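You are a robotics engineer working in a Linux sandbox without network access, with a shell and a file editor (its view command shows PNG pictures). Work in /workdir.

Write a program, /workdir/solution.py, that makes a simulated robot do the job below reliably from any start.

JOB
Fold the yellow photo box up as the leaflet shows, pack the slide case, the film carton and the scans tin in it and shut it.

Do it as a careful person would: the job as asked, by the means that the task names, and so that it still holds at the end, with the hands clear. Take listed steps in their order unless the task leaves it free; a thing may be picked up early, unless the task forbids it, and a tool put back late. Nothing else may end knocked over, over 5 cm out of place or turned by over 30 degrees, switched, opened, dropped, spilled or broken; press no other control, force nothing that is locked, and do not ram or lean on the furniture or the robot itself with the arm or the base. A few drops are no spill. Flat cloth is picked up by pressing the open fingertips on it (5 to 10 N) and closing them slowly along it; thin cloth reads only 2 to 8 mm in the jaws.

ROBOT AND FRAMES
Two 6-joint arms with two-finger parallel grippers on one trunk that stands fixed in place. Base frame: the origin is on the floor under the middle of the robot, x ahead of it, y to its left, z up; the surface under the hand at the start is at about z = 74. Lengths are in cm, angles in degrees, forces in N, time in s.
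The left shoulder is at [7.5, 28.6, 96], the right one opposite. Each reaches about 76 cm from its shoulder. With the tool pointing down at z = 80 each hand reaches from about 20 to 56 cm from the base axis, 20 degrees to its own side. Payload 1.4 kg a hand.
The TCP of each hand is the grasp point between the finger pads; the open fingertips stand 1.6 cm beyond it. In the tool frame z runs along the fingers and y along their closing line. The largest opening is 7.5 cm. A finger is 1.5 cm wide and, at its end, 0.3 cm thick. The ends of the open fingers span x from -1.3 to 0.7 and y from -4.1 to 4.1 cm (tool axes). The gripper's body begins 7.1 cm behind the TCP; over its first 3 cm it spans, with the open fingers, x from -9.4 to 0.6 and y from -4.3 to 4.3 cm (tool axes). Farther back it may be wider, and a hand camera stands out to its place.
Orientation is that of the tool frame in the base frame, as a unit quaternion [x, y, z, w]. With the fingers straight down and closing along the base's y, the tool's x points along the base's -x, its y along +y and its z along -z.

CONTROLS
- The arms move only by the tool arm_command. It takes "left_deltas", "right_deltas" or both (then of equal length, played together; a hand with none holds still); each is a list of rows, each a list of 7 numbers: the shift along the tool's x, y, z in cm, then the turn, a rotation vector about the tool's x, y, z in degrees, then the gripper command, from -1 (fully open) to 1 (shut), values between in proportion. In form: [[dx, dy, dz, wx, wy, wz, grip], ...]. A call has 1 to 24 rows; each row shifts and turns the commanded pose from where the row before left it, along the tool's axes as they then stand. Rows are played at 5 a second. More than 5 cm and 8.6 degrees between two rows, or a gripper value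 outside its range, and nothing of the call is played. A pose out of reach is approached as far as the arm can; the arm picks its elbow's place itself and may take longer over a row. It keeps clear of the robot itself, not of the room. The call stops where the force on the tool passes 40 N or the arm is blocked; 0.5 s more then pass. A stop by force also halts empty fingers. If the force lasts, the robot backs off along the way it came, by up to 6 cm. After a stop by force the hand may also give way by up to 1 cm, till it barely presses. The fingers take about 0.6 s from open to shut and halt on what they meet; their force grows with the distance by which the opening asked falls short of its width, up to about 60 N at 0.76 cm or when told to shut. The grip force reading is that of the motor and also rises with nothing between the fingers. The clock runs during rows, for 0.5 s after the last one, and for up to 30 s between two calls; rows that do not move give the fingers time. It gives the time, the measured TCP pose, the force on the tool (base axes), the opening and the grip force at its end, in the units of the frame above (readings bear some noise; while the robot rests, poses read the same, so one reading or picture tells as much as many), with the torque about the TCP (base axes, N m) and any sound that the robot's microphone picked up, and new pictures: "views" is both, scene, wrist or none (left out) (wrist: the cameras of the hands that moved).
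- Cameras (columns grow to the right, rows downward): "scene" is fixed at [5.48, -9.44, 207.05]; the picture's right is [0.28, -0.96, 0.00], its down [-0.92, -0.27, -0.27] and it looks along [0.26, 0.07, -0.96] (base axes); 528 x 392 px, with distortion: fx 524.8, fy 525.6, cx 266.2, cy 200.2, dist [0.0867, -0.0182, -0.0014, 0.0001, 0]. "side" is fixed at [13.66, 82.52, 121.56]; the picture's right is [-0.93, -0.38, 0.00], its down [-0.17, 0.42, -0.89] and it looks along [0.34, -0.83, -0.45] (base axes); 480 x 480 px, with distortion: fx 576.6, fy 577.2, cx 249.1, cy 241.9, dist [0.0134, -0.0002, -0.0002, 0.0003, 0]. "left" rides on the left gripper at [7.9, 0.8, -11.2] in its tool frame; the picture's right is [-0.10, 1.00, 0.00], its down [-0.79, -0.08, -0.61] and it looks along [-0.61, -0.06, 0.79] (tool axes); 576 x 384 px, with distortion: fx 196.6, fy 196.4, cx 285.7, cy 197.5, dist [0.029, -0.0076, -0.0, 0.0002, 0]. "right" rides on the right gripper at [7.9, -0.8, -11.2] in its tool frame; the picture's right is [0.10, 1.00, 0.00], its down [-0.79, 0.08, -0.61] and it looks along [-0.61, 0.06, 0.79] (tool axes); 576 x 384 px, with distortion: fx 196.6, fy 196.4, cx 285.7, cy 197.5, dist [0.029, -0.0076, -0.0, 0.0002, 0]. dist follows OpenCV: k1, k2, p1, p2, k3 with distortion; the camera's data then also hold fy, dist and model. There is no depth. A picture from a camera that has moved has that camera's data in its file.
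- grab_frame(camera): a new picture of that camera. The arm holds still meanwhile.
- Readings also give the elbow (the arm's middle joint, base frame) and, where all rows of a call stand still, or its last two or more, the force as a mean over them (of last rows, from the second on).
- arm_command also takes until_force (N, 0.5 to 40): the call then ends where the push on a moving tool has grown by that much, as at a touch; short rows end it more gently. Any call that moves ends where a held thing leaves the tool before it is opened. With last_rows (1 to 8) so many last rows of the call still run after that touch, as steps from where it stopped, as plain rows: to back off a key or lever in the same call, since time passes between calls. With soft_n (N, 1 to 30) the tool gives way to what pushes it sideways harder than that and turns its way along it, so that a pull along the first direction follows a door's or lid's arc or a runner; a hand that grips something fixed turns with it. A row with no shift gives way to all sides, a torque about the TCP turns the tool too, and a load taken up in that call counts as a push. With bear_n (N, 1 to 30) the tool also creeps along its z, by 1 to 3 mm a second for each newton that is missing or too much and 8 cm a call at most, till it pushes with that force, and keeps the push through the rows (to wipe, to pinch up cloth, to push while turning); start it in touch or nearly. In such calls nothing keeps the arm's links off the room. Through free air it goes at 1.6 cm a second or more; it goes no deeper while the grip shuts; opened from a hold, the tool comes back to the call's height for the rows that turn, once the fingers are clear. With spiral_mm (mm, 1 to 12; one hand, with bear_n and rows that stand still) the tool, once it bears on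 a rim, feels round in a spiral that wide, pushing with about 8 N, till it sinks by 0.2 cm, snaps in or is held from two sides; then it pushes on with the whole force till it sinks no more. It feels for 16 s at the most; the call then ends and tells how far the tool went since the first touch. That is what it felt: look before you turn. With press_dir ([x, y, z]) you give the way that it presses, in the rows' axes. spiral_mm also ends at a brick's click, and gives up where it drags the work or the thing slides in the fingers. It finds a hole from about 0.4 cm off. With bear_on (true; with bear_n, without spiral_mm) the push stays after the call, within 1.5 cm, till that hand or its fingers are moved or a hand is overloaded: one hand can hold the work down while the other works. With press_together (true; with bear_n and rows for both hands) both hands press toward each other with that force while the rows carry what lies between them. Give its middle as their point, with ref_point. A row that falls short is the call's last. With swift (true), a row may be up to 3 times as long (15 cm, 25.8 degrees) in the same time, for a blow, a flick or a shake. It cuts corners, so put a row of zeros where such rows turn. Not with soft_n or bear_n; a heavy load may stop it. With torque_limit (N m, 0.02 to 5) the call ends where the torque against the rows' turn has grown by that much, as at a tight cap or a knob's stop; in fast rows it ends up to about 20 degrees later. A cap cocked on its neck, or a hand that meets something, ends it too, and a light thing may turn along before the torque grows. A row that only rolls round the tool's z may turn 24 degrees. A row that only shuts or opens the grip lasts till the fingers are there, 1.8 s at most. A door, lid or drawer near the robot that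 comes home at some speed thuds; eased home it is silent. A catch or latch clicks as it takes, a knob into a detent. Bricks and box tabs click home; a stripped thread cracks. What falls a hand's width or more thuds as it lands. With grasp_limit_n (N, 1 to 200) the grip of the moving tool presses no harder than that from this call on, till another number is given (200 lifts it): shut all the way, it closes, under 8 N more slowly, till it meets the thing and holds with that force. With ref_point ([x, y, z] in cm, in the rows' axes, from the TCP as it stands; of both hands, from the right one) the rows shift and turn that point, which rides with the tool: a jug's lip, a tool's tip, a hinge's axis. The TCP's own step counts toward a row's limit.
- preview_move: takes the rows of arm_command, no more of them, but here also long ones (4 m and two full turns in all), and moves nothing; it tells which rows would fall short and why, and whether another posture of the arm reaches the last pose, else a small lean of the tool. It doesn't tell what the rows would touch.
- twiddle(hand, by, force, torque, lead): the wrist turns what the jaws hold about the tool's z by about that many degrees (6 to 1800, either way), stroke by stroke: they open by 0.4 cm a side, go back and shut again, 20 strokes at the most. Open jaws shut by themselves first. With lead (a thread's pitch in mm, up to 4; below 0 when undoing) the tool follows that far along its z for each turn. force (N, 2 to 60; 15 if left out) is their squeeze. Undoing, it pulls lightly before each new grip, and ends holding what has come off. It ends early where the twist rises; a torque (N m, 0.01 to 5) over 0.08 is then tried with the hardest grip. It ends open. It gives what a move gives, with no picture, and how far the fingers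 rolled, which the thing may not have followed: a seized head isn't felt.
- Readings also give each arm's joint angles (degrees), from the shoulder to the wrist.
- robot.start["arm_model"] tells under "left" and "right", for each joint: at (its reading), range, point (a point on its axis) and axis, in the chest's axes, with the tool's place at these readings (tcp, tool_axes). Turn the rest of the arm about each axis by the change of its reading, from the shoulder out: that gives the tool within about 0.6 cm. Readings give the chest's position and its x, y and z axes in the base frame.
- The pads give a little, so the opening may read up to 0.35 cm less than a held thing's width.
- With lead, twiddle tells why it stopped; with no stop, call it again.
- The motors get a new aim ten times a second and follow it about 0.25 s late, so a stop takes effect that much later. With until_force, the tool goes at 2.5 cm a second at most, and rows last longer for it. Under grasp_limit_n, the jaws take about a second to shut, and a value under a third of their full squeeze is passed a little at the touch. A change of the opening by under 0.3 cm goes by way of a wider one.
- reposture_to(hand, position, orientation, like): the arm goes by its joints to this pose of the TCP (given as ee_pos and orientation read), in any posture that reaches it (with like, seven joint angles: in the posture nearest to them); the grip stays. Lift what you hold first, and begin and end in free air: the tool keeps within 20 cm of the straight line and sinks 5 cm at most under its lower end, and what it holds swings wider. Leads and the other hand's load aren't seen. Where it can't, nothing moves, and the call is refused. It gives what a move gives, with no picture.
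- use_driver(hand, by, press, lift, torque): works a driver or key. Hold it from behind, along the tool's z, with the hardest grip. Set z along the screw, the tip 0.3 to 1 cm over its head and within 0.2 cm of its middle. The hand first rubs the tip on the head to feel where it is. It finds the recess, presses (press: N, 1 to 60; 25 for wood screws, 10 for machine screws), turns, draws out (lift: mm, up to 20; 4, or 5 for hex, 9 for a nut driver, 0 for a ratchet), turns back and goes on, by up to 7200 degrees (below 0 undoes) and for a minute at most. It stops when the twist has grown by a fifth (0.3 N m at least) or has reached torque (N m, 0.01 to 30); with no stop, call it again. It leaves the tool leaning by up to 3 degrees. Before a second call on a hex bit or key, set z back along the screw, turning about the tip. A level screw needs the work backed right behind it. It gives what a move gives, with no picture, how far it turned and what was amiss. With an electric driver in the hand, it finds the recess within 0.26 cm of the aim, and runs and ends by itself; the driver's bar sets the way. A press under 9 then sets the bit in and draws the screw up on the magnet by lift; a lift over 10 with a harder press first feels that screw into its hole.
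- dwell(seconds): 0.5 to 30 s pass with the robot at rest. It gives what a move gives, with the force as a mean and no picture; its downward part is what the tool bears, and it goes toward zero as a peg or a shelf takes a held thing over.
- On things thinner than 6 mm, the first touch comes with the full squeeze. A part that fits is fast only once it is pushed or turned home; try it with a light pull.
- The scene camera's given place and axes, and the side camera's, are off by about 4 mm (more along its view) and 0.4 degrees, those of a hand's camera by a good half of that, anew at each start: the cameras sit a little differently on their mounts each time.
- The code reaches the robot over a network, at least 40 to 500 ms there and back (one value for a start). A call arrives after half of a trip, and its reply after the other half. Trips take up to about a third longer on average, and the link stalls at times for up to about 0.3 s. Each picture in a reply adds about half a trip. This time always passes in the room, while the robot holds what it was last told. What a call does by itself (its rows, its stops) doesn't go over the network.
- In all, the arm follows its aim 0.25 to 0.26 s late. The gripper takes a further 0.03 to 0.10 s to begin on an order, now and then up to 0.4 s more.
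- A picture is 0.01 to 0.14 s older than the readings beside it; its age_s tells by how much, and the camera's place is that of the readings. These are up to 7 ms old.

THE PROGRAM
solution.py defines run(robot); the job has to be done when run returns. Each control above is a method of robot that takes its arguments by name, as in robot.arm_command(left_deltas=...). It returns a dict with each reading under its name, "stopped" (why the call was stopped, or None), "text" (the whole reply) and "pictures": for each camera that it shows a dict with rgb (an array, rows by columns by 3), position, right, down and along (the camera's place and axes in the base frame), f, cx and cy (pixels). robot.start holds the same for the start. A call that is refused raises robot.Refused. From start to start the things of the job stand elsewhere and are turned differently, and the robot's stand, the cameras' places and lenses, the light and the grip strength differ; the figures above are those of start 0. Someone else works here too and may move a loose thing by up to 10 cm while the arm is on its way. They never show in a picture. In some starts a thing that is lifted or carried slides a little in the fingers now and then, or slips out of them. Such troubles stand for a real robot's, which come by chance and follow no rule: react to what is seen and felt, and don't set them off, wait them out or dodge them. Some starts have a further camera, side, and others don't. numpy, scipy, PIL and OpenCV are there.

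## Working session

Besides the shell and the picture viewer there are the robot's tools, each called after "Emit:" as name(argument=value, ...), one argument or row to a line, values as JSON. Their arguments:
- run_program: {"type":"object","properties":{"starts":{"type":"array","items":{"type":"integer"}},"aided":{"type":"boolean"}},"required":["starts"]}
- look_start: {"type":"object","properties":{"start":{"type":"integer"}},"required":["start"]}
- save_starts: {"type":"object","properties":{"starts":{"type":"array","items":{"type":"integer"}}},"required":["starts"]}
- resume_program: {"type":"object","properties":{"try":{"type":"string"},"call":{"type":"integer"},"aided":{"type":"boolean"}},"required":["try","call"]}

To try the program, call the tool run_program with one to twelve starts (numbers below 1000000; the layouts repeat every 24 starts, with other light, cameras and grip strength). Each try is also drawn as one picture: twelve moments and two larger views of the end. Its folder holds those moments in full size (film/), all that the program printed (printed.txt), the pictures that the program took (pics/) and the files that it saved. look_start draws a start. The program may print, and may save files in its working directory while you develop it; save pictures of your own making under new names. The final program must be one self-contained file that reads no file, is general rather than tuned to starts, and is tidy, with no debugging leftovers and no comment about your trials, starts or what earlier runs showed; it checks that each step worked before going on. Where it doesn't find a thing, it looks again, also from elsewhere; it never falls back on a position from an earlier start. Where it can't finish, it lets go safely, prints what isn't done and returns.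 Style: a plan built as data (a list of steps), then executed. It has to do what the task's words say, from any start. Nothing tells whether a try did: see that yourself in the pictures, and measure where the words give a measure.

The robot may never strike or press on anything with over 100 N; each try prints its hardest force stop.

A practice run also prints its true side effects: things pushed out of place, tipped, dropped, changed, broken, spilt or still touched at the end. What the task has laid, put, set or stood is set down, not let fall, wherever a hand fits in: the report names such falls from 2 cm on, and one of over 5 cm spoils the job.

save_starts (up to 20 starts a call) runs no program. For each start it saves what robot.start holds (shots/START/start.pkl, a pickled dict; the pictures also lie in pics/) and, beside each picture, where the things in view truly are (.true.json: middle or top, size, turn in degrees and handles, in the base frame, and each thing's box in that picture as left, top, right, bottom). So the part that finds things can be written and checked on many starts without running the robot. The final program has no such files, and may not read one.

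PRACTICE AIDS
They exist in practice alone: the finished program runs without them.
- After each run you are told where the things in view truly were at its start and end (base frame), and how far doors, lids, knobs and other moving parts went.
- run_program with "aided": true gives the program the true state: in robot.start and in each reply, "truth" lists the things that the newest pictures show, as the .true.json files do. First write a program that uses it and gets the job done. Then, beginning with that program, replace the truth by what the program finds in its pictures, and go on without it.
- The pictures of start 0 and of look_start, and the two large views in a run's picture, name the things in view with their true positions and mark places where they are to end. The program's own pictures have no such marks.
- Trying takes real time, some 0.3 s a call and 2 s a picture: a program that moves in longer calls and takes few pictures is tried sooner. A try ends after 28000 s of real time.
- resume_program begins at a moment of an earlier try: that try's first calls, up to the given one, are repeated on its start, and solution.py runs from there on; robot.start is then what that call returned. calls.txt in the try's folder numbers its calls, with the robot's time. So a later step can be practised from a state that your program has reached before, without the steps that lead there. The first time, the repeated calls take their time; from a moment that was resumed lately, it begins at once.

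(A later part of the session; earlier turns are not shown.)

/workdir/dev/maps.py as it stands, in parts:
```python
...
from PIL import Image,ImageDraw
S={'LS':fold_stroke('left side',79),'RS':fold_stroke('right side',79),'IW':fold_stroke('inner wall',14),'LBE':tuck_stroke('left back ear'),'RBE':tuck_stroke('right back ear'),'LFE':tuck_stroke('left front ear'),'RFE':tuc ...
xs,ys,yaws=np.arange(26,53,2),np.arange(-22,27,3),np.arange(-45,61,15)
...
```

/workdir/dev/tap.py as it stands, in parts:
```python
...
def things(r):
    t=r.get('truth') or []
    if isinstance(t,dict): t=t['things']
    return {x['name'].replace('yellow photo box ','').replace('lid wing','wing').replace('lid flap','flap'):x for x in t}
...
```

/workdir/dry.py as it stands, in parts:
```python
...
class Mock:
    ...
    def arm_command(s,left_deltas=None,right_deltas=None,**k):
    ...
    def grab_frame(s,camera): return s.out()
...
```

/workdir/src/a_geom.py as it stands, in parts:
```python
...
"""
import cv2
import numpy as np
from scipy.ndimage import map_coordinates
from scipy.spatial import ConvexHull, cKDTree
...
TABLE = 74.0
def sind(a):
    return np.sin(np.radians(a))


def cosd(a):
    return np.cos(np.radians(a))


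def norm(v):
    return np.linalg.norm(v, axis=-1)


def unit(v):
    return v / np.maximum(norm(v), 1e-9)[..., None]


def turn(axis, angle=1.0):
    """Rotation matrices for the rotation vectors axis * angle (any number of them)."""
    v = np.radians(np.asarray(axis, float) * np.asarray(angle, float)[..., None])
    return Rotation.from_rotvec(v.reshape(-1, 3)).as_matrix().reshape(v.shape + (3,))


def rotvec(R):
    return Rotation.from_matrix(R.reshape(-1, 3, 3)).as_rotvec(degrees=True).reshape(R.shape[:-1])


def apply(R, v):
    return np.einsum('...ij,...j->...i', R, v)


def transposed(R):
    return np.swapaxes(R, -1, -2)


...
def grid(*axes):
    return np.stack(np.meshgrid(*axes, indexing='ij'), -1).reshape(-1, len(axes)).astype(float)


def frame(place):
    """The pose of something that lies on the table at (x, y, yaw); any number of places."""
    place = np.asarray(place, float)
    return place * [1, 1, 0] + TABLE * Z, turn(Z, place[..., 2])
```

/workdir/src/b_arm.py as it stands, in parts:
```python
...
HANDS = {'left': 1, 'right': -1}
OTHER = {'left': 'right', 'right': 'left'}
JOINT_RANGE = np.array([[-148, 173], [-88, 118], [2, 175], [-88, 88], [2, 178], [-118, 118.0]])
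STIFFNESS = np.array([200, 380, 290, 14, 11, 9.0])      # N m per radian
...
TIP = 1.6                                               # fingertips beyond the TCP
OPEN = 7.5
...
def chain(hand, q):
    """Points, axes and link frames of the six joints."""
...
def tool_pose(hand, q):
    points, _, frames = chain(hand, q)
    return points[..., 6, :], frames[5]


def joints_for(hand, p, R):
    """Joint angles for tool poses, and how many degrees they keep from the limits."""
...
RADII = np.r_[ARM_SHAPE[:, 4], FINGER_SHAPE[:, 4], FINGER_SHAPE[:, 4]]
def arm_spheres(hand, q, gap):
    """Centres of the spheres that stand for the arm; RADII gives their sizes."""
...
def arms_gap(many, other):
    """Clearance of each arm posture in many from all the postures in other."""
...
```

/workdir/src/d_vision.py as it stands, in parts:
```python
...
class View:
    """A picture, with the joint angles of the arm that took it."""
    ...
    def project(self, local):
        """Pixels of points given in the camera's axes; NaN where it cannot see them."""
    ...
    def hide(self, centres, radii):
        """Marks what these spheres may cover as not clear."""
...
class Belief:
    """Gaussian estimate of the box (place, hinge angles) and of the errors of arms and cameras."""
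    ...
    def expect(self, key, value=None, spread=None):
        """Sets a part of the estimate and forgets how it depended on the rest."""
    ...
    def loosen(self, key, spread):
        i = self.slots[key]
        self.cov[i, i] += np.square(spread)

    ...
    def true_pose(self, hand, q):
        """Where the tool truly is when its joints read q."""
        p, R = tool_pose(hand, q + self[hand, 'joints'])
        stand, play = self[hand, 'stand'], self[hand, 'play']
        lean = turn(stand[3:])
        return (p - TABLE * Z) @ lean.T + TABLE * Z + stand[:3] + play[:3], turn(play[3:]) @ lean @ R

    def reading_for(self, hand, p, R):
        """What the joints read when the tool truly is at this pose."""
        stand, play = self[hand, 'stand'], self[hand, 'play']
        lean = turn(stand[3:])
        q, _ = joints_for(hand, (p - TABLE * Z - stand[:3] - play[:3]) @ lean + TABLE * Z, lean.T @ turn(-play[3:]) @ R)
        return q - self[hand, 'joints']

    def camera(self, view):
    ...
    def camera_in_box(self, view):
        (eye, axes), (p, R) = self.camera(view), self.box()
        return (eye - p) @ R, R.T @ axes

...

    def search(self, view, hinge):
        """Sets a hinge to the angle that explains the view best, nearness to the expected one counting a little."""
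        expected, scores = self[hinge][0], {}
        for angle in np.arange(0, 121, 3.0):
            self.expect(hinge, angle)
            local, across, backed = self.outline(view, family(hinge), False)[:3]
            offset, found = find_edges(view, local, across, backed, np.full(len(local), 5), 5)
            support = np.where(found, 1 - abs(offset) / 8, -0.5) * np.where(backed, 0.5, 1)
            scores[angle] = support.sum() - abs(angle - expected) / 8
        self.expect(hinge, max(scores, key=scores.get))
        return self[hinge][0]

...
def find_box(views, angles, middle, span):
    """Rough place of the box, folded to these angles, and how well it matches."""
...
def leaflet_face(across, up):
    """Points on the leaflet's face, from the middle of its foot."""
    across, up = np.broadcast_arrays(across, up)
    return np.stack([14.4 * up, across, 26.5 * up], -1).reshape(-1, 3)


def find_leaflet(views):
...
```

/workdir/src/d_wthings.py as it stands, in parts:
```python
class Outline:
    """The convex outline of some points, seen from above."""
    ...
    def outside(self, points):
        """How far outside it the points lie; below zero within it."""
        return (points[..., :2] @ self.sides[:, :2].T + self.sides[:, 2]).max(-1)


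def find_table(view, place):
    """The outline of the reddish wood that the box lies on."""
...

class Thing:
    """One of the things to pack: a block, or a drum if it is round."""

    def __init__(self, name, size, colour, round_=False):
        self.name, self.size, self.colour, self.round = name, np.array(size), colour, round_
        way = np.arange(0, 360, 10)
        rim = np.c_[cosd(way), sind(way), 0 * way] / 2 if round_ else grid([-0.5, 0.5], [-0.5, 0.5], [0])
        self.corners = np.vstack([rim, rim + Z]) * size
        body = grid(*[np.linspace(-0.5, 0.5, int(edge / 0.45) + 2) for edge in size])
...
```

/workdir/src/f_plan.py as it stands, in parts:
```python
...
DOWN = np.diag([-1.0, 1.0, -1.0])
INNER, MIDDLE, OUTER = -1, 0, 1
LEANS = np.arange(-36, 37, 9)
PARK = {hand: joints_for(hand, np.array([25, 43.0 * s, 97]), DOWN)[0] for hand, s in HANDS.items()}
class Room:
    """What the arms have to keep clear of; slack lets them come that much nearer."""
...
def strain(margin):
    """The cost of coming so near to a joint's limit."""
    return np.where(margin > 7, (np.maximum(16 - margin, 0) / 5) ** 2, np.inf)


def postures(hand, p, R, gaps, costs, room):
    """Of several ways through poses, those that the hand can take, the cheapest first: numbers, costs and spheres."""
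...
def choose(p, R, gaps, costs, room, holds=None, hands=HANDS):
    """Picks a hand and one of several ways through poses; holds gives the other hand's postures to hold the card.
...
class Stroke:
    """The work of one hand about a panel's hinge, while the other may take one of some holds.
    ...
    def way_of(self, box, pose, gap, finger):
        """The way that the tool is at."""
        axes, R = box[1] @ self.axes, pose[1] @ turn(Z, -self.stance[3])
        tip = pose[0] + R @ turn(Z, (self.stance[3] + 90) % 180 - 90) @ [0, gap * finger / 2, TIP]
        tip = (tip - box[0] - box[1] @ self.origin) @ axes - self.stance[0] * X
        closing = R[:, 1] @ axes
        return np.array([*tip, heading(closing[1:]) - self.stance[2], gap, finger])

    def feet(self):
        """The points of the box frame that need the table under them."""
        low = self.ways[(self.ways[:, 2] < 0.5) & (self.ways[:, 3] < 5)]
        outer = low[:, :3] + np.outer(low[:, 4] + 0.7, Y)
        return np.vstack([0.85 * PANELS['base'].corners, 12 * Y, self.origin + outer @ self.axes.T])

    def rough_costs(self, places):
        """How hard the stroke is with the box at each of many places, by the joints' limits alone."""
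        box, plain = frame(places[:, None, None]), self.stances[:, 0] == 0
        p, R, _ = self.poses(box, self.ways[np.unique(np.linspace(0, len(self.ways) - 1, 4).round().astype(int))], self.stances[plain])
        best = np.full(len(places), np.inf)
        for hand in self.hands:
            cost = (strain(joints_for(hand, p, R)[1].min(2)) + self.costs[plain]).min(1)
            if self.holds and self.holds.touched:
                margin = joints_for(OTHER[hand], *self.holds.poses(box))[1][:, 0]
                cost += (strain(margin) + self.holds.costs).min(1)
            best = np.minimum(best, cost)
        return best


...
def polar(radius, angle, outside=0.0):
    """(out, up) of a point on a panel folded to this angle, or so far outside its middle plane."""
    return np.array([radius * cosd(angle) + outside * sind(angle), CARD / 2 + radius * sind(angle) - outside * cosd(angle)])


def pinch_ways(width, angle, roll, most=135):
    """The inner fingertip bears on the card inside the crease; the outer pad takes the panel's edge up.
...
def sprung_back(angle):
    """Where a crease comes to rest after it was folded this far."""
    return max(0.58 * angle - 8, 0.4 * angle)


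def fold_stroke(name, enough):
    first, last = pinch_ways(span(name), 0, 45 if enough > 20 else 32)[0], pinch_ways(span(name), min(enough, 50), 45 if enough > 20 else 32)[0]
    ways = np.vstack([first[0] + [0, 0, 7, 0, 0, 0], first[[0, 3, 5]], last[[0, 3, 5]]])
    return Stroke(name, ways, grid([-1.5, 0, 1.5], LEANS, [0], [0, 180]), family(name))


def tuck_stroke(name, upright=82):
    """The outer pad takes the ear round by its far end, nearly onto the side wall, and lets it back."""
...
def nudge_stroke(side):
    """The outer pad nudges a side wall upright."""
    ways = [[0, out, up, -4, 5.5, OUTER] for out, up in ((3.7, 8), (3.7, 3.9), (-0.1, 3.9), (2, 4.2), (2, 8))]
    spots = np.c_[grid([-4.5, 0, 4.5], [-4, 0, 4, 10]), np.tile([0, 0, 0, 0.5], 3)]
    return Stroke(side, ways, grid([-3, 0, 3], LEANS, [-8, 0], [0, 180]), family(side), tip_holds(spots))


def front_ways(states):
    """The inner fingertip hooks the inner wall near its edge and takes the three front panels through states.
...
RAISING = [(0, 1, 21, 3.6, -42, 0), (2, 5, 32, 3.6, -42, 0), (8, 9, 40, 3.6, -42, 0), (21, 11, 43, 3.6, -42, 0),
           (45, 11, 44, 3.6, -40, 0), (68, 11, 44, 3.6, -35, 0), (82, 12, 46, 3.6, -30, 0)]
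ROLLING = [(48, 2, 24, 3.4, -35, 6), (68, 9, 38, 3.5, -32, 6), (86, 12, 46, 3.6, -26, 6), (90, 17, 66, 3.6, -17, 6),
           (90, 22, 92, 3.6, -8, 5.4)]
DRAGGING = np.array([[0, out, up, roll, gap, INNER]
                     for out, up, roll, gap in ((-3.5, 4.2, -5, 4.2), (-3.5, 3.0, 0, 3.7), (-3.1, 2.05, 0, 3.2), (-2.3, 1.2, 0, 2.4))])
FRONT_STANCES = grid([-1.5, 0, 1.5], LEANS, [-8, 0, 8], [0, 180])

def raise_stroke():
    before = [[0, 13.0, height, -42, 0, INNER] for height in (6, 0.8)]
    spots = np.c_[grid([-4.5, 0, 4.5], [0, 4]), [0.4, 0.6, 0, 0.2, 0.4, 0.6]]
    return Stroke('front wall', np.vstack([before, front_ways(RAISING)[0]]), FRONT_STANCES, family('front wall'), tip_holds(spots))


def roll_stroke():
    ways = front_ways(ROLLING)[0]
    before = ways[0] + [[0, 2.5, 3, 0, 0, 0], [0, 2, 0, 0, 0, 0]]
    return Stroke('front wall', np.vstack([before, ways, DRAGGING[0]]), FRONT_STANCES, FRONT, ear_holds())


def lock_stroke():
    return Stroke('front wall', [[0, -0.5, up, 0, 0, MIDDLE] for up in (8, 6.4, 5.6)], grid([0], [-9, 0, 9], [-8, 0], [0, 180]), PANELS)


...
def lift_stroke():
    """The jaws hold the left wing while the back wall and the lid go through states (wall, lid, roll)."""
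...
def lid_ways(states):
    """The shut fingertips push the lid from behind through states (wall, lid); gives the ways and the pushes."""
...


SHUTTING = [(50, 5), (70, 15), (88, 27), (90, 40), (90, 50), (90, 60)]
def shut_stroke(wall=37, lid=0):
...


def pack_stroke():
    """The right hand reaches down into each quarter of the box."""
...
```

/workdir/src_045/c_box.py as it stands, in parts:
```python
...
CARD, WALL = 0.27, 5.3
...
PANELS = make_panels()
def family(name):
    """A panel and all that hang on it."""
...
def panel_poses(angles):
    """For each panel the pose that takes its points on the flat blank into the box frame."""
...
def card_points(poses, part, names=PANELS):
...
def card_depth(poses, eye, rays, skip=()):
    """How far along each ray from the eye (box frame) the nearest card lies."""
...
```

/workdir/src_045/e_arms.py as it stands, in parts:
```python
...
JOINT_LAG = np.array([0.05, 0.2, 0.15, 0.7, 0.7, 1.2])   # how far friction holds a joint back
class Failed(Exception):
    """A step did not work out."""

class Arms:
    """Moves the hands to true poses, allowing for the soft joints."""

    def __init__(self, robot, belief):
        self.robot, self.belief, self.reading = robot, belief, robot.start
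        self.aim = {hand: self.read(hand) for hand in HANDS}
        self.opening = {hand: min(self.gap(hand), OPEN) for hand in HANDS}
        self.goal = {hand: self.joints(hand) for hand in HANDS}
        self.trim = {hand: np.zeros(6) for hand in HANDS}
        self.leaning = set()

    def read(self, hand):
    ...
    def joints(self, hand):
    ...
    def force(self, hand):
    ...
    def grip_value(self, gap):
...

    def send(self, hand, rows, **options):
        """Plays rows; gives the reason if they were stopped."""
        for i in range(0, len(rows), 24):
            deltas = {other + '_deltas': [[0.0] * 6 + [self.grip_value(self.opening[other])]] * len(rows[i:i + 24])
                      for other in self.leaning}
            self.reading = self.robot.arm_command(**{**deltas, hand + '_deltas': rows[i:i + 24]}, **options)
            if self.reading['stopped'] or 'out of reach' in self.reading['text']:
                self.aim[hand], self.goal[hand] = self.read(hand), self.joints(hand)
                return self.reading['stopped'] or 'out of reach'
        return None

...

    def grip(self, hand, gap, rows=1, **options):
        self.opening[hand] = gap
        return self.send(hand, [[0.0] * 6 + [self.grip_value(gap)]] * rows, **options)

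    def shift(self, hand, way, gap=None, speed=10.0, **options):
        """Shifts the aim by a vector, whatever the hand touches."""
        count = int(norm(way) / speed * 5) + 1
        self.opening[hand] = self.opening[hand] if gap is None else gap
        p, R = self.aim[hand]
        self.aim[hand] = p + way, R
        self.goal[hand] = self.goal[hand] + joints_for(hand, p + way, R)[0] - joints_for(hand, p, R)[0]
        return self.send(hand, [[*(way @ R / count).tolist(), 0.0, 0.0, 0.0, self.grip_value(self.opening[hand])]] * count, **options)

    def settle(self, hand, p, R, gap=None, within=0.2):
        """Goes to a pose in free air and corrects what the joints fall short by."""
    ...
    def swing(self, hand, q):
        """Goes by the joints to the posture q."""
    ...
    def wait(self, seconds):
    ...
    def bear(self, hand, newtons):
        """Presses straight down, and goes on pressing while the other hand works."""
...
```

```bash
cd /workdir && python3 - <<'E'
s=open('src/e_arms.py').read()
s=s.replace('''class Arms:''','''class OutOfReach(Failed):
    """A step cannot be done with the box where it is."""


class Arms:''')
a=s.index('    def send('); b=s.index('    def grip(self')
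s=s[:a]+'''    def send(self, rows, **options):
        """Plays the rows of one hand or both, while a leaning hand keeps its push; gives the reason if they were stopped."""
        count = max(map(len, rows.values()))
        played = {hand: rows.get(hand, []) + [[0.0] * 6 + [self.grip_value(self.opening[hand])]] * count
                  for hand in self.leaning | set(rows)}
        for i in range(0, count, 24):
            deltas = {hand + '_deltas': part[i:min(i + 24, count)] for hand, part in played.items()}
            self.reading = self.robot.arm_command(**deltas, **options)
            self.clicks += str(self.reading.get('heard')).count('click')
            if self.reading['stopped'] or 'out of reach' in self.reading['text']:
                for hand in rows:
                    self.aim[hand], self.goal[hand] = self.read(hand), self.joints(hand)
                return self.reading['stopped'] or 'out of reach'
        return None

    def rows(self, hand, ps, Rs, gaps=None, pushes=None, points=None, speed=8.0, spin=35.0, least=1):
        """The rows that lead through true poses, leaning into the given pushes (N) at the given points."""
        ps, Rs, rows = np.reshape(ps, (-1, 3)), np.reshape(Rs, (-1, 3, 3)), []
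        gaps = np.broadcast_to(self.opening[hand] if gaps is None else gaps, len(ps))
        for i, goal in enumerate(self.belief.reading_for(hand, ps, Rs)):
            q = goal + self.trim[hand] + JOINT_LAG * np.tanh((goal - self.goal[hand]) / 0.7)
            if pushes is not None:
                pivots, axes, _ = chain(hand, goal)
                lever = np.reshape(points, (-1, 3))[i] - ps[i] + pivots[6] - pivots[:6]
                q = q + np.degrees((np.cross(lever / 100, np.reshape(pushes, (-1, 3))[i]) * axes).sum(1) / STIFFNESS)
            (p0, R0), (p1, R1) = self.aim[hand], tool_pose(hand, np.clip(q, JOINT_RANGE[:, 0] + 0.5, JOINT_RANGE[:, 1] - 0.5))
            w = rotvec(R0.T @ R1)
            count = max(int(max(norm(p1 - p0) / speed, norm(w) / spin, abs(gaps[i] - self.opening[hand]) / 10) * 5) + 1, least)
            for k in range(count):
                gap = self.opening[hand] + (gaps[i] - self.opening[hand]) * (k + 1) / count
                rows.append([*((p1 - p0) @ R0 @ turn(w, k / count) / count).tolist(), *(w / count).tolist(), self.grip_value(gap)])
            self.aim[hand], self.goal[hand], self.opening[hand] = (p1, R1), goal, float(gaps[i])
        return rows

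    def follow(self, hand, ps, Rs, gaps=None, pushes=None, points=None, speed=8.0, spin=35.0, rest=0, **options):
        """Moves through true poses and rests for so many rows."""
        rows = self.rows(hand, ps, Rs, gaps, pushes, points, speed, spin)
        return self.send({hand: rows + [[0.0] * 6 + rows[-1][6:]] * rest}, **options)

'''+s[b:]
s=s.replace("return self.send(hand, [[0.0] * 6 + [self.grip_value(gap)]] * rows, **options)","return self.send({hand: [[0.0] * 6 + [self.grip_value(gap)]] * rows}, **options)")
s=s.replace("return self.send(hand, [[*(way @ R / count).tolist(), 0.0, 0.0, 0.0, self.grip_value(self.opening[hand])]] * count, **options)","return self.send({hand: [[*(way @ R / count).tolist(), 0.0, 0.0, 0.0, self.grip_value(self.opening[hand])]] * count}, **options)")
s=s.replace("self.leaning = set()","self.leaning, self.clicks = set(), 0")
open('src/e_arms.py','w').write(s)

s=open('src/d_vision.py').read()
s=s.replace('''    def search(self, view, hinge):''','''    def decide(self, view, guesses):
        """Fits the view with each of several sets of hinge angles, keeps the best fit and gives its number."""
        prior, results = (self.x, self.cov), []
        for angles in guesses:
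            self.x, self.cov = prior[0].copy(), prior[1].copy()
            for name, angle in angles.items():
                self.expect(name, angle, 3)
            merit = sum(1.5 * good - 0.5 * total for good, total in self.seen.values()) if self.fit(view) else -np.inf
            results.append((merit, self.x, self.cov))
        best = max(range(len(guesses)), key=lambda i: results[i][0])
        self.x, self.cov = results[best][1:]
        return best

    def search(self, view, hinge):''')
open('src/d_vision.py','w').write(s)

s=open('src/d_wthings.py').read()
a=s.index('class Thing:')
s=s[:a]+'''class Colours:
    """How much each pixel of a view has the colour of each thing, and how much it is white like a label or a glare."""

    def __init__(self, view, things):
        smooth = cv2.GaussianBlur(view.rgb, (0, 0), 0.7)
        red, green, blue = np.moveaxis(smooth, -1, 0)
        wood = (red > 1.12 * green) & (red < 1.8 * green) & (green > 1.08 * blue) & (view.yellow < 0.1) & (green > 40)
        wood |= not wood.any()
        self.view, self.own = view, {}
        for thing in things:
            hue = (smooth @ thing.colour / (smooth.sum(-1) + 30)).astype(np.float32)
            hue -= max(np.median(hue[wood]), 0) + 0.015
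            share = np.clip(1.4 * hue / np.maximum(cv2.dilate(hue, np.ones((5, 5))), 0.05), 0, 1)
            self.own[thing] = share * (1 - view.yellow) * (smooth.sum(-1) > 60) * view.clear
        usual = (cv2.blur(blue * wood, (71, 71)) + 0.02 * np.median(blue[wood])) / (cv2.blur(wood * 1.0, (71, 71)) + 0.02)
        self.white = np.clip((blue / usual - 1.2) / 0.6, 0, 1) * view.clear


def cover(image, shapes):
    """For each convex shape, given by pixels on and in it, the sum of the image over it."""
    sums, totals = np.pad(image.cumsum(1), ((0, 0), (1, 0))), np.zeros(len(shapes))
    for i in np.flatnonzero(np.isfinite(shapes).all((1, 2))):
        hull = cv2.convexHull(shapes[i].astype(np.float32))[:, 0]
        hull = np.roll(hull, -hull[:, 1].argmin(), 0)
        low = hull[:, 1].argmax()
        rows = np.arange(max(int(hull[0, 1]) + 1, 0), min(int(hull[low, 1]) + 1, len(sums)))
        sides = hull[:low + 1], np.roll(hull[::-1], 1, 0)[:len(hull) - low + 1]
        ends = np.sort([np.interp(rows, side[:, 1], side[:, 0]) + 0.5 for side in sides], 0)
        values = map_coordinates(sums, [[rows, rows], np.clip(ends, 0, image.shape[1])], order=1)
        totals[i] = (values[1] - values[0]).sum()
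    return totals


class Thing:
    """One of the things to pack: a block, or a drum if it is round.  Its slot is its place in the box."""

    def __init__(self, name, size, colour, slot, round_=False):
        self.name, self.size, self.colour, self.slot, self.round = name, np.array(size), colour, np.array(slot), round_
        way = np.arange(0, 360, 15)
        rim = np.c_[cosd(way), sind(way), 0 * way] / 2 if round_ else grid([-0.5, 0.5], [-0.5, 0.5], [0])
        self.corners = np.vstack([rim, rim + Z]) * size
        body = grid(*[np.linspace(-0.5, 0.5, int(edge / 0.6) + 2) for edge in size])
        self.body = np.vstack([(body[norm(body[:, :2]) <= (0.5 if round_ else 1)] + Z / 2) * size, self.corners])
        self.place, self.packed = None, None

    def at(self, places, points, floor=0.0):
        """Where points of the thing are when it lies at each of the places."""
        p, R = frame(places)
        return p[..., None, :] + floor * Z + points @ transposed(R)

    def fit(self, colours, guess, span, floor=0.0, hidden=0.0):
        """The place within span of the guess where the thing covers the most of its colours, and how well it does."""
        view, own = colours.view, colours.own[self]
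        foreign = np.maximum(sum(colours.own.values()) - 2 * own, 0)
        image = (2 * np.minimum(own + colours.white * (1 - np.minimum(foreign, 1)), 1) - view.clear) * (1 - hidden)
        place, turns = np.array(guess, float), 90.0 * (not self.round)
        for count in (4, 2, 2, 2, 2):
            steps = np.linspace(-1, 1, 2 * count + 1)
            places = place + grid(steps * span, steps * span, np.unique(steps * turns))
            shapes = view.project(view.local(self.at(places, self.corners, floor)))
            best = cover(image, shapes).argmax()
            place, span, turns = places[best], span / count, turns / count
        shape = np.nan_to_num(shapes[best])
        shapes = np.array([shape, 1.4 * shape - 0.4 * shape.mean(0)])
        area, coloured, wrong, total, like = (cover(part, shapes) for part in (np.ones_like(own), own, foreign, image, np.maximum(image, 0)))
        return place, (total[0] - wrong[0] - like[1] + like[0] + min(2 * coloured[0], 0.3 * area[0])) / max(area[0], 30)

    def candidates(self, colours):
        """The places in a whole view that look like the thing, with their merits."""
        view, found = colours.view, []
        patches = cv2.morphologyEx((colours.own[self] + colours.white > 0.55).astype(np.uint8), cv2.MORPH_OPEN, np.ones((3, 3)))
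        _, _, stats, middles = cv2.connectedComponentsWithStats(patches)
        for area, middle in zip(stats[1:, cv2.CC_STAT_AREA], middles[1:]):
            ray = view.axes @ view.rays(middle)[0]
            distance = (TABLE + self.size[2] - view.eye[2]) / min(ray[2], -0.2)
            if 5 < area * (distance / view.picture['f']) ** 2 < 130:
                found.append(self.fit(colours, (view.eye + distance * ray) * [1, 1, 0], 3))
        return found


def make_things():
    return [Thing('slide case', (7.5, 5.5, 2.2), (-0.7, -0.1, 0.7), (-3.4, -0.9, 90)),
            Thing('film carton', (6.0, 3.8, 3.8), (-0.7, 1, -0.3), (3.3, -3.0, 0)),
            Thing('scans tin', (5.0, 5.0, 1.9), (1, -2, 1), (3.3, 2.7, 0), round_=True)]


'''
open('src/d_wthings.py','w').write(s)

s=open('src/f_plan.py').read()
s=s.replace('''    def feet(self):''','''    def adopt(self, box, hand, R):
        """Takes the orientation that a hand already has as the stance."""
        roll, lean, twist = Rotation.from_matrix((box[1] @ self.axes).T @ R @ DOWN).as_euler('XYZ', degrees=True)
        self.hand, self.stance = hand, np.array([0, lean, roll, -twist])

    def feet(self):''')
s=s.replace('''            cost = (strain(joints_for(hand, p, R)[1].min(2)) + self.costs[plain]).min(1)
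''','''            cost = (strain(np.where(by_trunk, 0, joints_for(hand, p, R)[1]).min(2)) + self.costs[plain]).min(1)
''').replace('''        best = np.full(len(places), np.inf)
''','''        bulk = p[..., None, :] + np.array([[8.6, 0, -12.1], [-8.6, 0, -9], [-4.4, 0, -18]]) @ transposed(R)
        best, by_trunk = np.full(len(places), np.inf), ((bulk[..., 0] < 21) & (bulk[..., 2] < 91)).any(-1)
''').replace("by the joints' limits alone","by the joints' limits and the trunk alone")
s=s.replace('''    first, last = pinch_ways(span(name), 0, 45 if enough > 20 else 32)[0], pinch_ways(span(name), min(enough, 50), 45 if enough > 20 else 32)[0]
''','''    first, last = (pinch_ways(span(name), angle, 45)[0] for angle in (0, min(enough, 50)))
''')
s+='''def carry_stroke(side, angle):
    """The jaws take a raised side wall."""
    out, up = polar(3.0, angle)
    ways = [[0, out, height, np.clip(angle - 90, -8, 0), 4.5, MIDDLE] for height in (7.5, up)]
    return Stroke(side, ways, grid([-4, 0, 4], LEANS, [-8, 0, 8], [0, 180]), family(side))


def grasps(thing):
    """Tool poses in the thing's frame that hold it between the pads, how far each would turn it on shutting, and costs."""
    askew = [0] if thing.round else np.array([-1, 0, 1]) * (OPEN - thing.size[1]) * 7
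    yaw, skew, tilt = grid(np.arange(0, 360, 30 if thing.round else 180), askew, np.arange(-48, 49, 8)).T
    R = turn(Z, yaw) @ turn(Y, tilt) @ DOWN
    lowest = np.minimum(R @ [0.7, 0, TIP], R @ [-1.3, 0, TIP])[:, 2]
    p = np.c_[(R @ [0.3, 0, -1.0])[:, :2], max(thing.size[2] - 2.1, 0.5) - lowest]
    return p, R, skew, (tilt / 28) ** 2 + 2.0 * (skew != 0)


'''
open('src/f_plan.py','w').write(s)
E
cat > src/g_job.py <<'E'
# ---------------------------------------------------------------- the robot at the table
AXES = np.arange(25, 54, 1.5), np.arange(-20, 29, 2.0), np.arange(-45, 61, 5.0)
PLACES = grid(*AXES)          # where the box may be slid to
LOOKOUTS = [('right', (32, -28, 100)), ('right', (48, -15, 98)), ('left', (42, 15, 100))]
BEARABLE = 9                  # the highest cost at which a stroke is still tried


class Worker:
    """Looks, gets about and moves the fingers along strokes."""

    def __init__(self, robot):
        self.robot = robot
        self.belief = Belief(robot.start)
        self.arms = Arms(robot, self.belief)
        self.things, self.table, self.leaflet, self.holding = make_things(), None, None, None

    # ----- looking
    def view(self, name):
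        view = View(name, self.robot.grab_frame(camera=name)['pictures'][name], self.belief.mounts[name])
        self.belief.expect((name, 'play'), 0)
        view.eye, view.axes = self.belief.camera(view)
        for hand in HANDS:
            view.hide(self.arms.spheres(hand), RADII + (0.6 if hand == name else 1.5))
            if hand != name:
                pivots = chain(hand, self.arms.joints(hand))[0]
                view.hide(np.vstack([np.linspace(pivots[i], pivots[i + 1], 7) for i in (1, 2)]), np.full(14, 6.5))
        return view

    def look(self, name, *hinges):
        """Brings the estimate of the box up to date from one camera; the named hinges may be anywhere."""
        view = self.view(name)
        if not self.belief.fit(view, hinges):
            kept = self.belief.x.copy(), self.belief.cov.copy()
            place, _ = find_box([view], self.belief.angles(), self.belief['box'], (12.5, 12.5, 32))
            self.belief.expect('box', place, [1.2, 1.2, 4])
            if not self.belief.fit(view, hinges):
                self.belief.x, self.belief.cov = kept
                raise Failed('the box was not seen')
        view.eye, view.axes = self.belief.camera(view)
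        return view

    def watch(self, view):
        """Brings the places of the loose things up to date from a view; those that it does not show stay as they are."""
        colours, loose = Colours(view, self.things), [thing for thing in self.things if thing.packed is None]
        options = [[(None, 0.65)] + [(place, merit) for place, merit in thing.candidates(colours)
                                     if merit > 0.65 and self.table.outside(place) < 6 and self.leaflet_gap(place) > 0]
                   for thing in loose]

        def merit(choice):
            places = [place[:2] for place, _ in choice if place is not None]
            return sum(merit for _, merit in choice) - 9 * sum(norm(a - b) < 3 for a, b in combinations(places, 2))

        for thing, (place, _) in zip(loose, max(product(*options), key=merit)):
            if place is not None:
                thing.place = place

    def search(self, things):
        """Looks for things from above and then through the hands' cameras, until all of them are seen."""
        for thing in things:
            thing.place = None
        for hand in HANDS:
            self.park(hand)
        self.watch(self.view('scene'))
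        for hand, p in LOOKOUTS:
            if any(thing.place is None for thing in things):
                self.go(hand, np.array(p, float), DOWN)
                self.arms.wait(0.5)
                self.watch(self.view(hand))
                self.park(hand)
        for thing in things:
            if thing.place is None:
                raise Failed(f'the {thing.name} was not found')

    def survey(self):
        """Finds the box, the table, the leaflet and the things."""
        views = [self.view(hand) for hand in HANDS]
        for hand in HANDS:
            self.arms.swing(hand, PARK[hand])
        views.append(self.view('scene'))
        self.belief.expect('box', find_box(views[2:], {}, (40, 10, 0), (22.5, 30, 56))[0], [1.2, 1.2, 3])
        scene = self.look('scene')
        for view in views[:2]:
            self.belief.fit(view)
            view.eye, view.axes = self.belief.camera(view)
        self.table, self.leaflet = find_table(scene, self.belief['box']), find_leaflet(views)[0]
        self.search(self.things)

    # ----- what stands about
    def leaflet_gap(self, points):
        """How far points lie from the leaflet, seen from above."""
        local = (points[..., :2] - self.leaflet[:2]) @ turn(Z, self.leaflet[2])[:2, :2]
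        return np.maximum(-local[..., 0], abs(local[..., 1]) - 22)

    def card(self, angles=None, skip=(), parts=('face', 'rim')):
        """Points of the card in the box frame, with some hinges at other angles."""
        poses = panel_poses({**self.belief.angles(), **(angles or {})})
        return np.vstack([card_points(poses, part, [n for n in PANELS if n == 'base' or n not in skip]) for part in parts])

    def body(self, thing, box=None):
        """Points of a thing in the room."""
        if thing.packed is None:
            return np.zeros((0, 3)) if thing.place is None else thing.at(thing.place, thing.body)
        p, R = box or self.belief.box()
        return p + thing.at(thing.packed, thing.body, CARD - TABLE) @ R.T

    def room(self, skip=(), later=(), box=None, slack=0.0):
        """What stands about, without the panels and things to skip, and with the card also at the angles it will take later."""
        p, R = box = box or self.belief.box()
        card = np.vstack([self.card(angles, skip) for angles in ({}, *later)])
        leaflet = leaflet_face(np.linspace(-22, 22, 30)[:, None], np.linspace(0, 1.03, 20)) - X
        points = [p + card[card[:, 2] > 0.9] @ R.T, frame(self.leaflet)[0] + leaflet @ frame(self.leaflet)[1].T]
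        return Room(np.vstack(points + [self.body(thing, box) for thing in self.things if thing not in skip]), slack)

    # ----- getting about
    def travel(self, hand, q):
        """Takes the arm to a posture, by a detour where the straight way is not clear."""
        room, other, start = self.room(), self.arms.spheres(OTHER[hand]), self.arms.joints(hand)

        def raised(joints, height):
            p, R = tool_pose(hand, joints)
            return joints_for(hand, p + height * Z, R)[0]

        def clearance(route):
            ways = np.vstack([np.linspace(a, b, 12) for a, b in zip(route, route[1:])])
            spheres = arm_spheres(hand, joints_for(hand, *self.belief.true_pose(hand, ways))[0], self.arms.gap(hand))
            gaps = np.minimum(np.minimum(room.gap(spheres), arms_gap(spheres, other) - 1), spheres[..., 2].min(1) - TABLE - 1)
            wanted = np.interp(np.arange(len(gaps)), [0, 4, len(gaps) - 5, len(gaps) - 1], [gaps[0] - 0.3, 2, 2, gaps[-1] - 0.3])
            return (gaps - np.minimum(wanted, 2)).min()

        ups = [(raised(start, height), raised(q, height)) for height in (5, 10, 16)]
        detours = [[]] + [way for a, b in ups for way in ([(a + b) / 2], [a], [b], [a, b])]
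        detours += [[PARK[hand]]] + [[a, PARK[hand], b] for a, b in ups]
        routes = [[start, *detour, q] for detour in sorted(detours, key=len)
                  if all(joints_for(hand, *tool_pose(hand, v))[1] > 1 for v in detour)]
        for posture in (next((route for route in routes if clearance(route) >= 0), None) or max(routes, key=clearance))[1:]:
            self.arms.swing(hand, posture)

    def go(self, hand, p, R):
        self.belief.expect((hand, 'play'), 0)
        self.travel(hand, self.belief.reading_for(hand, p, R))

    def park(self, hand):
        if abs(self.arms.joints(hand) - PARK[hand]).max() > 5:
            self.travel(hand, PARK[hand])

    def make_way(self, hand, spheres):
        """Parks the hand if it is near where the other arm is going to be."""
        if arms_gap(self.arms.spheres(hand), spheres) < 6:
            self.park(hand)

    def withdraw(self):
        """Lets go of everything and takes both hands away."""
        self.let_go()
        self.arms.leaning.clear()
        for hand in HANDS:
            if self.arms.pose(hand)[0][2] < TABLE + 9:
                if self.arms.gap(hand) > 0.2:
                    self.arms.grip(hand, min(self.arms.gap(hand) + 2, OPEN), rows=4)
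                self.arms.shift(hand, 8 * Z, speed=6)
        for hand in sorted(HANDS, key=lambda hand: -HANDS[hand] * self.arms.pose(hand)[0][1]):
            self.park(hand)

    # ----- holding the box and working on it
    def hold(self, hand, holds, which):
        """Keeps the box in place for the other hand."""
        p, R = holds.poses(self.belief.box(), which)
        self.make_way(OTHER[hand], arm_spheres(hand, joints_for(hand, p + np.outer([0, 7], Z), R)[0], holds.gap))
        self.go(hand, p + 7 * Z, R)
        self.arms.grip(hand, holds.gap, rows=3, grasp_limit_n=25)
        if holds.touched:
            self.confirm(hand)
            p, R = holds.poses(self.belief.box(), which)
            self.arms.settle(hand, p + 2 * Z, R)
        self.arms.follow(hand, [p + Z, p], [R, R], speed=12)
        self.holding = hand
        if holds.push:
            stopped = self.arms.follow(hand, p, R, pushes=self.belief.box()[1] @ holds.push, points=p + R @ (TIP * Z), rest=1)
            self.arms.leaning.add(hand)
        else:
            stopped = self.arms.bear(hand, 17)
        if stopped:
            raise Failed('the box could not be held')

    def let_go(self):
        if self.holding:
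            hand, self.holding = self.holding, None
            self.arms.shift(hand, 9 * Z, speed=15)
            self.arms.leaning.discard(hand)

    def confirm(self, hand):
        """Looks whether the box is about where the hand went for it."""
        before = self.belief['box'].copy()
        self.look(hand)
        if norm((self.belief['box'] - before) / [3, 3, 9]) > 1:
            raise Failed('the box has moved')

    def consider(self, stroke, box, skip=(), held=None):
        """The best choice of hand, stance and hold for a stroke; held gives the spheres of a hand that holds already."""
        p, R, _ = stroke.poses(box, stroke.ways, stroke.stances)
        task = p, R, stroke.ways[:, 4], stroke.costs, self.room([*stroke.touched, *skip], box=box)
        if held is not None:
            return choose(*task, lambda hand: ([0], np.zeros(1), held[None, None]), [OTHER[self.holding]])
        if not stroke.holds:
            return choose(*task, hands=stroke.hands)
        holds, room = stroke.holds, self.room([*stroke.holds.touched, *skip], stroke.later, box)
        p, R = holds.poses(box)
        return choose(*task, lambda hand: postures(hand, p[:, None], R[:, None], holds.gap, holds.costs, room), stroke.hands)

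    def supported(self, stroke, places):
        """Whether the table is under the box and the fingertips that bear on it."""
        p, R = frame(places)
        return self.table.outside(p[..., None, :] + stroke.feet() @ transposed(R)).max(-1) < 0

    def within_reach(self, stroke):
        """Gives the choice for a stroke with the box where it is."""
        choice = self.consider(stroke, self.belief.box())
        if choice[0] > BEARABLE or not self.supported(stroke, self.belief['box']):
            raise OutOfReach('the box is out of reach')
        return choice

    def take_stance(self, stroke):
        """Lets one hand hold the box if the stroke needs it, and brings the other over the stroke's start."""
        box, cost, which = self.belief.box(), np.inf, None
        if self.holding and stroke.holds and norm(stroke.holds.poses(box)[0] - self.arms.pose(self.holding)[0]).min() < 2:
            cost, hand, i, spheres, _ = self.consider(stroke, box, held=self.arms.spheres(self.holding))
        if cost > 3:
            self.let_go()
            cost, hand, i, spheres, which = self.within_reach(stroke)
        stroke.hand, stroke.stance = hand, stroke.stances[i]
        if which is not None:
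            self.hold(OTHER[hand], stroke.holds, which)
        elif not self.holding:
            self.make_way(OTHER[hand], spheres)
        self.come_over(stroke)

    def come_over(self, stroke):
        p, R, _ = stroke.poses(self.belief.box(), stroke.ways[0])
        self.go(stroke.hand, p[0], R[0])
        self.arms.grip(stroke.hand, stroke.ways[0, 4], rows=3, grasp_limit_n=30)
        self.confirm(stroke.hand)

    def course(self, stroke, ways, pushes=None, gaps=None):
        """What the arms need to follow ways; pushes are (along, out, up) in N."""
        box, ways = self.belief.box(), np.atleast_2d(ways)
        p, R, tips = stroke.poses(box, ways)
        if pushes is not None:
            pushes = np.broadcast_to(pushes, tips.shape) @ (box[1] @ stroke.axes).T
        return stroke.hand, p, R, ways[:, 4] if gaps is None else gaps, pushes, tips

    def trace(self, stroke, ways, pushes=None, gaps=None, **options):
        """Takes the fingers through ways."""
        return self.arms.follow(*self.course(stroke, ways, pushes, gaps), **options)

    def approach(self, stroke, way):
        p, R, _ = stroke.poses(self.belief.box(), way)
        self.arms.settle(stroke.hand, p[0], R[0], way[4])

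    def insist(self, stroke, way, push, **options):
        """Pushes on toward a way until the fingertip is there; gives the push that it took."""
        push = np.array(push, float)
        for _ in range(3):
            self.trace(stroke, way, push, rest=1, **options)
            miss = (way - self.way(stroke, way[5]))[:3]
            if miss @ unit(push) < 0.25:
                break
            push += np.clip(3 * miss, -2, 2)
        return push

    def set_down(self, stroke, way):
        """Lowers the fingertips until they bear on the card or the table."""
        for height in (1, 0.15, -0.1, -0.35, -0.6):
            self.trace(stroke, way + [0, 0, height, 0, 0, 0], speed=8 if height == 1 else 3, rest=height < 1)
            if height < 1 and self.arms.force(stroke.hand)[2] > 7:
                break

    def way(self, stroke, finger):
        return stroke.way_of(self.belief.box(), self.arms.pose(stroke.hand), self.arms.gap(stroke.hand), finger)


E
cat > src/g_kmove.py <<'E'
# ---------------------------------------------------------------- moving the box and the things
class Mover(Worker):
    """Slides the box to where the arms can work on it, and picks up and sets down the things."""

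    def fits(self, places, angles=None):
        """Whether the card is clear of the leaflet and, where it stands up, of the robot's beam."""
        rim = self.card(angles, parts=['rim'])[::6]
        p, R = frame(places)
        points = p[:, None] + rim @ transposed(R)
        return (self.leaflet_gap(points) > 1.5).all(1) & ((points[..., 0] > 18) | (rim[:, 2] < 2)).all(1)

    def find_place(self, steps):
        """The place for the box that serves the longest run of the coming steps, with room for error."""
        here, angles, shape = self.belief['box'], {}, [len(axis) for axis in AXES]
        total, going = norm((PLACES - here) / [20, 20, 45]), np.ones(len(PLACES), bool)
        for k, step in enumerate(steps):
            if not going.any():
                break
            places, cost = PLACES[going], np.full(len(PLACES), 25.0)
            angles.update(step.leaves)
            good = self.supported(step.stroke, places) & self.fits(places) & self.fits(places, angles)
            cost[going] = np.where(good, np.minimum(step.stroke.rough_costs(places), 25), 25)
            going &= cost < BEARABLE - 2
            steady = uniform_filter(cost.reshape(shape), 3, mode='nearest').ravel()
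            total += np.where(going, 0.9 ** k * np.minimum(steady - 10, -1), np.inf if k == 0 else 0)
        for i in np.argsort(total)[:min(np.isfinite(total).sum(), 60)]:
            if self.fits(np.linspace(here, PLACES[i], 6)[2:]).all():
                if self.consider(steps[0].stroke, frame(PLACES[i]), self.things)[0] < BEARABLE - 2:
                    return PLACES[i]
        raise Failed('there is no place for the box where the arms can do that')

    def relocate(self, steps):
        """Clears the things away and slides the box, so that the first of the steps is within reach."""
        self.let_go()
        self.search([thing for thing in self.things if thing.packed is None])
        stroke, here = steps[0].stroke, self.belief['box'].copy()
        stays = self.supported(stroke, here) and self.consider(stroke, frame(here), self.things)[0] < BEARABLE - 2
        place = here if stays else self.find_place(steps)
        p, R = frame(np.linspace(here, place, 8))
        swept = p[:, None] + self.card()[::5] @ transposed(R)
        arm = self.consider(stroke, frame(place), self.things)[3].reshape(-1, 3)
        busy = cKDTree(np.vstack([*swept, arm[arm[:, 2] < TABLE + 7]])[:, :2])
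        for thing in self.things:
            if thing.packed is None and busy.query(self.body(thing)[:, :2])[0].min() < 3:
                self.set_aside(thing, busy)
        for _ in range(4):
            if norm((self.belief['box'] - place) / [1.5, 1.5, 5]) < 1:
                break
            self.carry(place)

    def carry(self, place):
        """Takes the box by a raised side wall and slides it toward a place (x, y, yaw), as far as one grip allows."""
        here = self.belief['box'].copy()
        strokes = [carry_stroke(side, self.belief[side][0]) for side in ('left side', 'right side') if self.belief[side][0] > 45]
        for share, limit in ((1, 5), (0.7, 5), (1, BEARABLE), (0.7, BEARABLE), (0.45, BEARABLE), (0.25, BEARABLE)):
            places = np.linspace(here, here + share * (place - here), 5)
            options = [self.grip_for(stroke, hand, places) for stroke in strokes for hand in HANDS]
            cost, hand, i, spheres, stroke = min(options, key=lambda option: option[0], default=[np.inf] * 5)
            if cost < limit:
                break
        else:
            p, R = frame(here)
            return self.drag(p + grid([-5, 0, 5], [-4, 3, 10], CARD) @ R.T, (place - here) * [1, 1, 0], 'box')
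        stroke.hand, stroke.stance = hand, stroke.stances[i]
        self.make_way(OTHER[hand], spheres)
        self.come_over(stroke)
        self.trace(stroke, stroke.ways[1])
        self.arms.grip(hand, 0.0, rows=4, grasp_limit_n=12)
        p, R, _ = stroke.poses(frame(places[1:, None]), stroke.ways[1])
        self.arms.follow(hand, p, R, speed=10, spin=25, rest=1)
        self.belief.expect('box', places[-1], [0.8, 0.8, 3])
        self.trace(stroke, stroke.ways[::-1], rest=1)
        self.look(hand)

    def grip_for(self, stroke, hand, places):
        """The best stance in which the hand can take the box through places: cost, hand, stance, spheres, stroke."""
        p, R, _ = stroke.poses(frame(places[0]), stroke.ways, stroke.stances)
        numbers, costs, _ = postures(hand, p, R, 4.5, stroke.costs, self.room(stroke.touched))
        p, R, _ = stroke.poses(frame(places), stroke.ways[1], stroke.stances[numbers])
        cost, _, i, spheres, _ = choose(p, R, np.full(len(places), 4.5), costs, self.room([*PANELS, *self.things]), hands=[hand])
        return cost, hand, None if i is None else numbers[i], spheres, stroke

    def drag(self, spots, way, what):
        """Presses the shut fingertips on one of the spots and slides the box or the thing under them along a way."""
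        spot, tilt, bearing, twist = grid(np.arange(len(spots)), [0, 20, 35, 48], np.arange(0, 360, 30), np.arange(0, 360, 45)).T
        R = turn(np.c_[cosd(bearing), sind(bearing), 0 * bearing], tilt) @ turn(Z, twist) @ DOWN
        p = (spots[spot.astype(int)] - R @ (TIP * Z))[:, None] + [5 * Z, 0 * Z, way / 2, way]
        R = np.repeat(R[:, None], 4, 1)
        cost, hand, i, spheres, _ = choose(p, R, np.zeros(4), (tilt / 25) ** 2, self.room(PANELS if what == 'box' else [what]))
        if hand is None:
            raise Failed('it cannot be reached')
        p, R = p[i], R[i]
        self.make_way(OTHER[hand], spheres)
        self.go(hand, p[0], R[0])
        self.arms.grip(hand, 0.0, rows=3, grasp_limit_n=25)
        self.arms.settle(hand, p[1] + Z, R[1])
        self.arms.follow(hand, p[1:], R[1:], pushes=np.outer([0, 3, 3], unit(way)) - 9 * Z, points=p[1:] + R[1:] @ (TIP * Z), speed=4)
        self.arms.follow(hand, p[3] + 6 * Z, R[3], rest=1)
        if what == 'box':
            self.belief.expect('box', self.belief['box'] + way, [2, 2, 8])
            self.look(hand)
        else:
            self.search([what])

    def set_aside(self, thing, busy):
        """Puts a thing on a free spot of the table, away from the busy points and handy for the right hand."""
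        for _ in range(4):
            spots = grid(np.arange(24, 60, 2.0), np.arange(-50, 50, 2.0), 0)
            free = busy.query(spots[:, :2])[0]
            good = (free > 7.5) & (self.table.outside(spots) < -5) & (self.leaflet_gap(spots) > 9)
            for other in self.things:
                good &= other is thing or other.packed is not None or norm((spots - other.place)[:, :2]) > 10
            costs = np.maximum(15 - free, 0) / 2 + norm((spots - [35, -27, 0]) / 12) + norm((spots - thing.place)[:, :2]) / 30
            costs += 2 * (self.table.outside(spots) > -7)
            best = np.flatnonzero(good)[np.argsort(costs[good])][:120]
            best = np.r_[best[:6], best[6::5]]
            spot, yaw = grid(best, np.arange(0, 360, 30)).T
            if len(best) and self.transfer(thing, spots[spot.astype(int)] + np.outer(yaw, Z), costs[spot.astype(int)]):
                return
            self.drag(thing.at(thing.place, thing.size * Z), 9 * unit(([35, -20, 0] - thing.place) * [1, 1, 0]), thing)
        raise Failed(f'the {thing.name} cannot be moved out of the way')

    def plan_transfer(self, thing, targets, costs, floor):
        """The cheapest way to take a thing to one of the targets: hand, grasp, target, carrying height and spheres."""
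        gp, gR, skew, grasp_costs = grasps(thing)
        room, best = self.room([thing], slack=0.7), (np.inf,) + (None,) * 5
        for height in (7.3, 12) if floor else (4.8, 7.3, 12):
            routes = np.linspace(thing.place, thing.place + (targets - thing.place + 180 * Z) % [1e9, 1e9, 360] - 180 * Z, 9, axis=1)
            routes[..., :2] = np.linspace(thing.place[:2], targets[:, :2], 9, axis=1)
            clear = room.tree.query(thing.at(routes, thing.body[::23], height))[0].min((1, 2)) > 0.9
            for hand in HANDS:
                p, R = frame(thing.place + np.outer(skew, Z))
                p, R = (p + apply(R, gp))[:, None] + np.outer([height, 0], Z), np.repeat((R @ gR)[:, None], 2, 1)
                numbers, pick_costs, _ = postures(hand, p, R, OPEN, grasp_costs, room)
                k, t = grid(np.arange(min(len(numbers), 26)), np.flatnonzero(clear)).astype(int).T
                p, R = frame(routes[t][:, [0, 4, 8, 8]])
                p = p + apply(R, gp[numbers[k], None]) + np.outer([height] * 3 + [floor], Z)
                cost, _, i, spheres, _ = choose(p, R @ gR[numbers[k], None], np.full(4, thing.size[1] + 1), pick_costs[k] + costs[t], room, hands=[hand])
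                if cost < best[0]:
                    g = numbers[k[i]]
                    best = cost, hand, (gp[g], gR[g], skew[g]), routes[t[i], -1], height, spheres
            if best[1]:
                break
        return best[1:]

    def transfer(self, thing, targets, costs, floor=0.0):
        """Picks a thing up and sets it down at the best of the targets (x, y, yaw); gives False if none can be reached."""
        hand, grasp, target, height, spheres = self.plan_transfer(thing, targets, costs, floor)
        if hand is None:
            return False

        def pose(places, lift):
            p, R = frame(places)
            return p + R @ grasp[0] + lift * Z, R @ grasp[1]

        self.make_way(OTHER[hand], spheres)
        self.go(hand, *pose(thing.place + grasp[2] * Z, height))
        self.arms.grip(hand, OPEN, rows=4)
        planned, box = thing.place, self.belief['box'].copy()
        self.spot(hand, thing)
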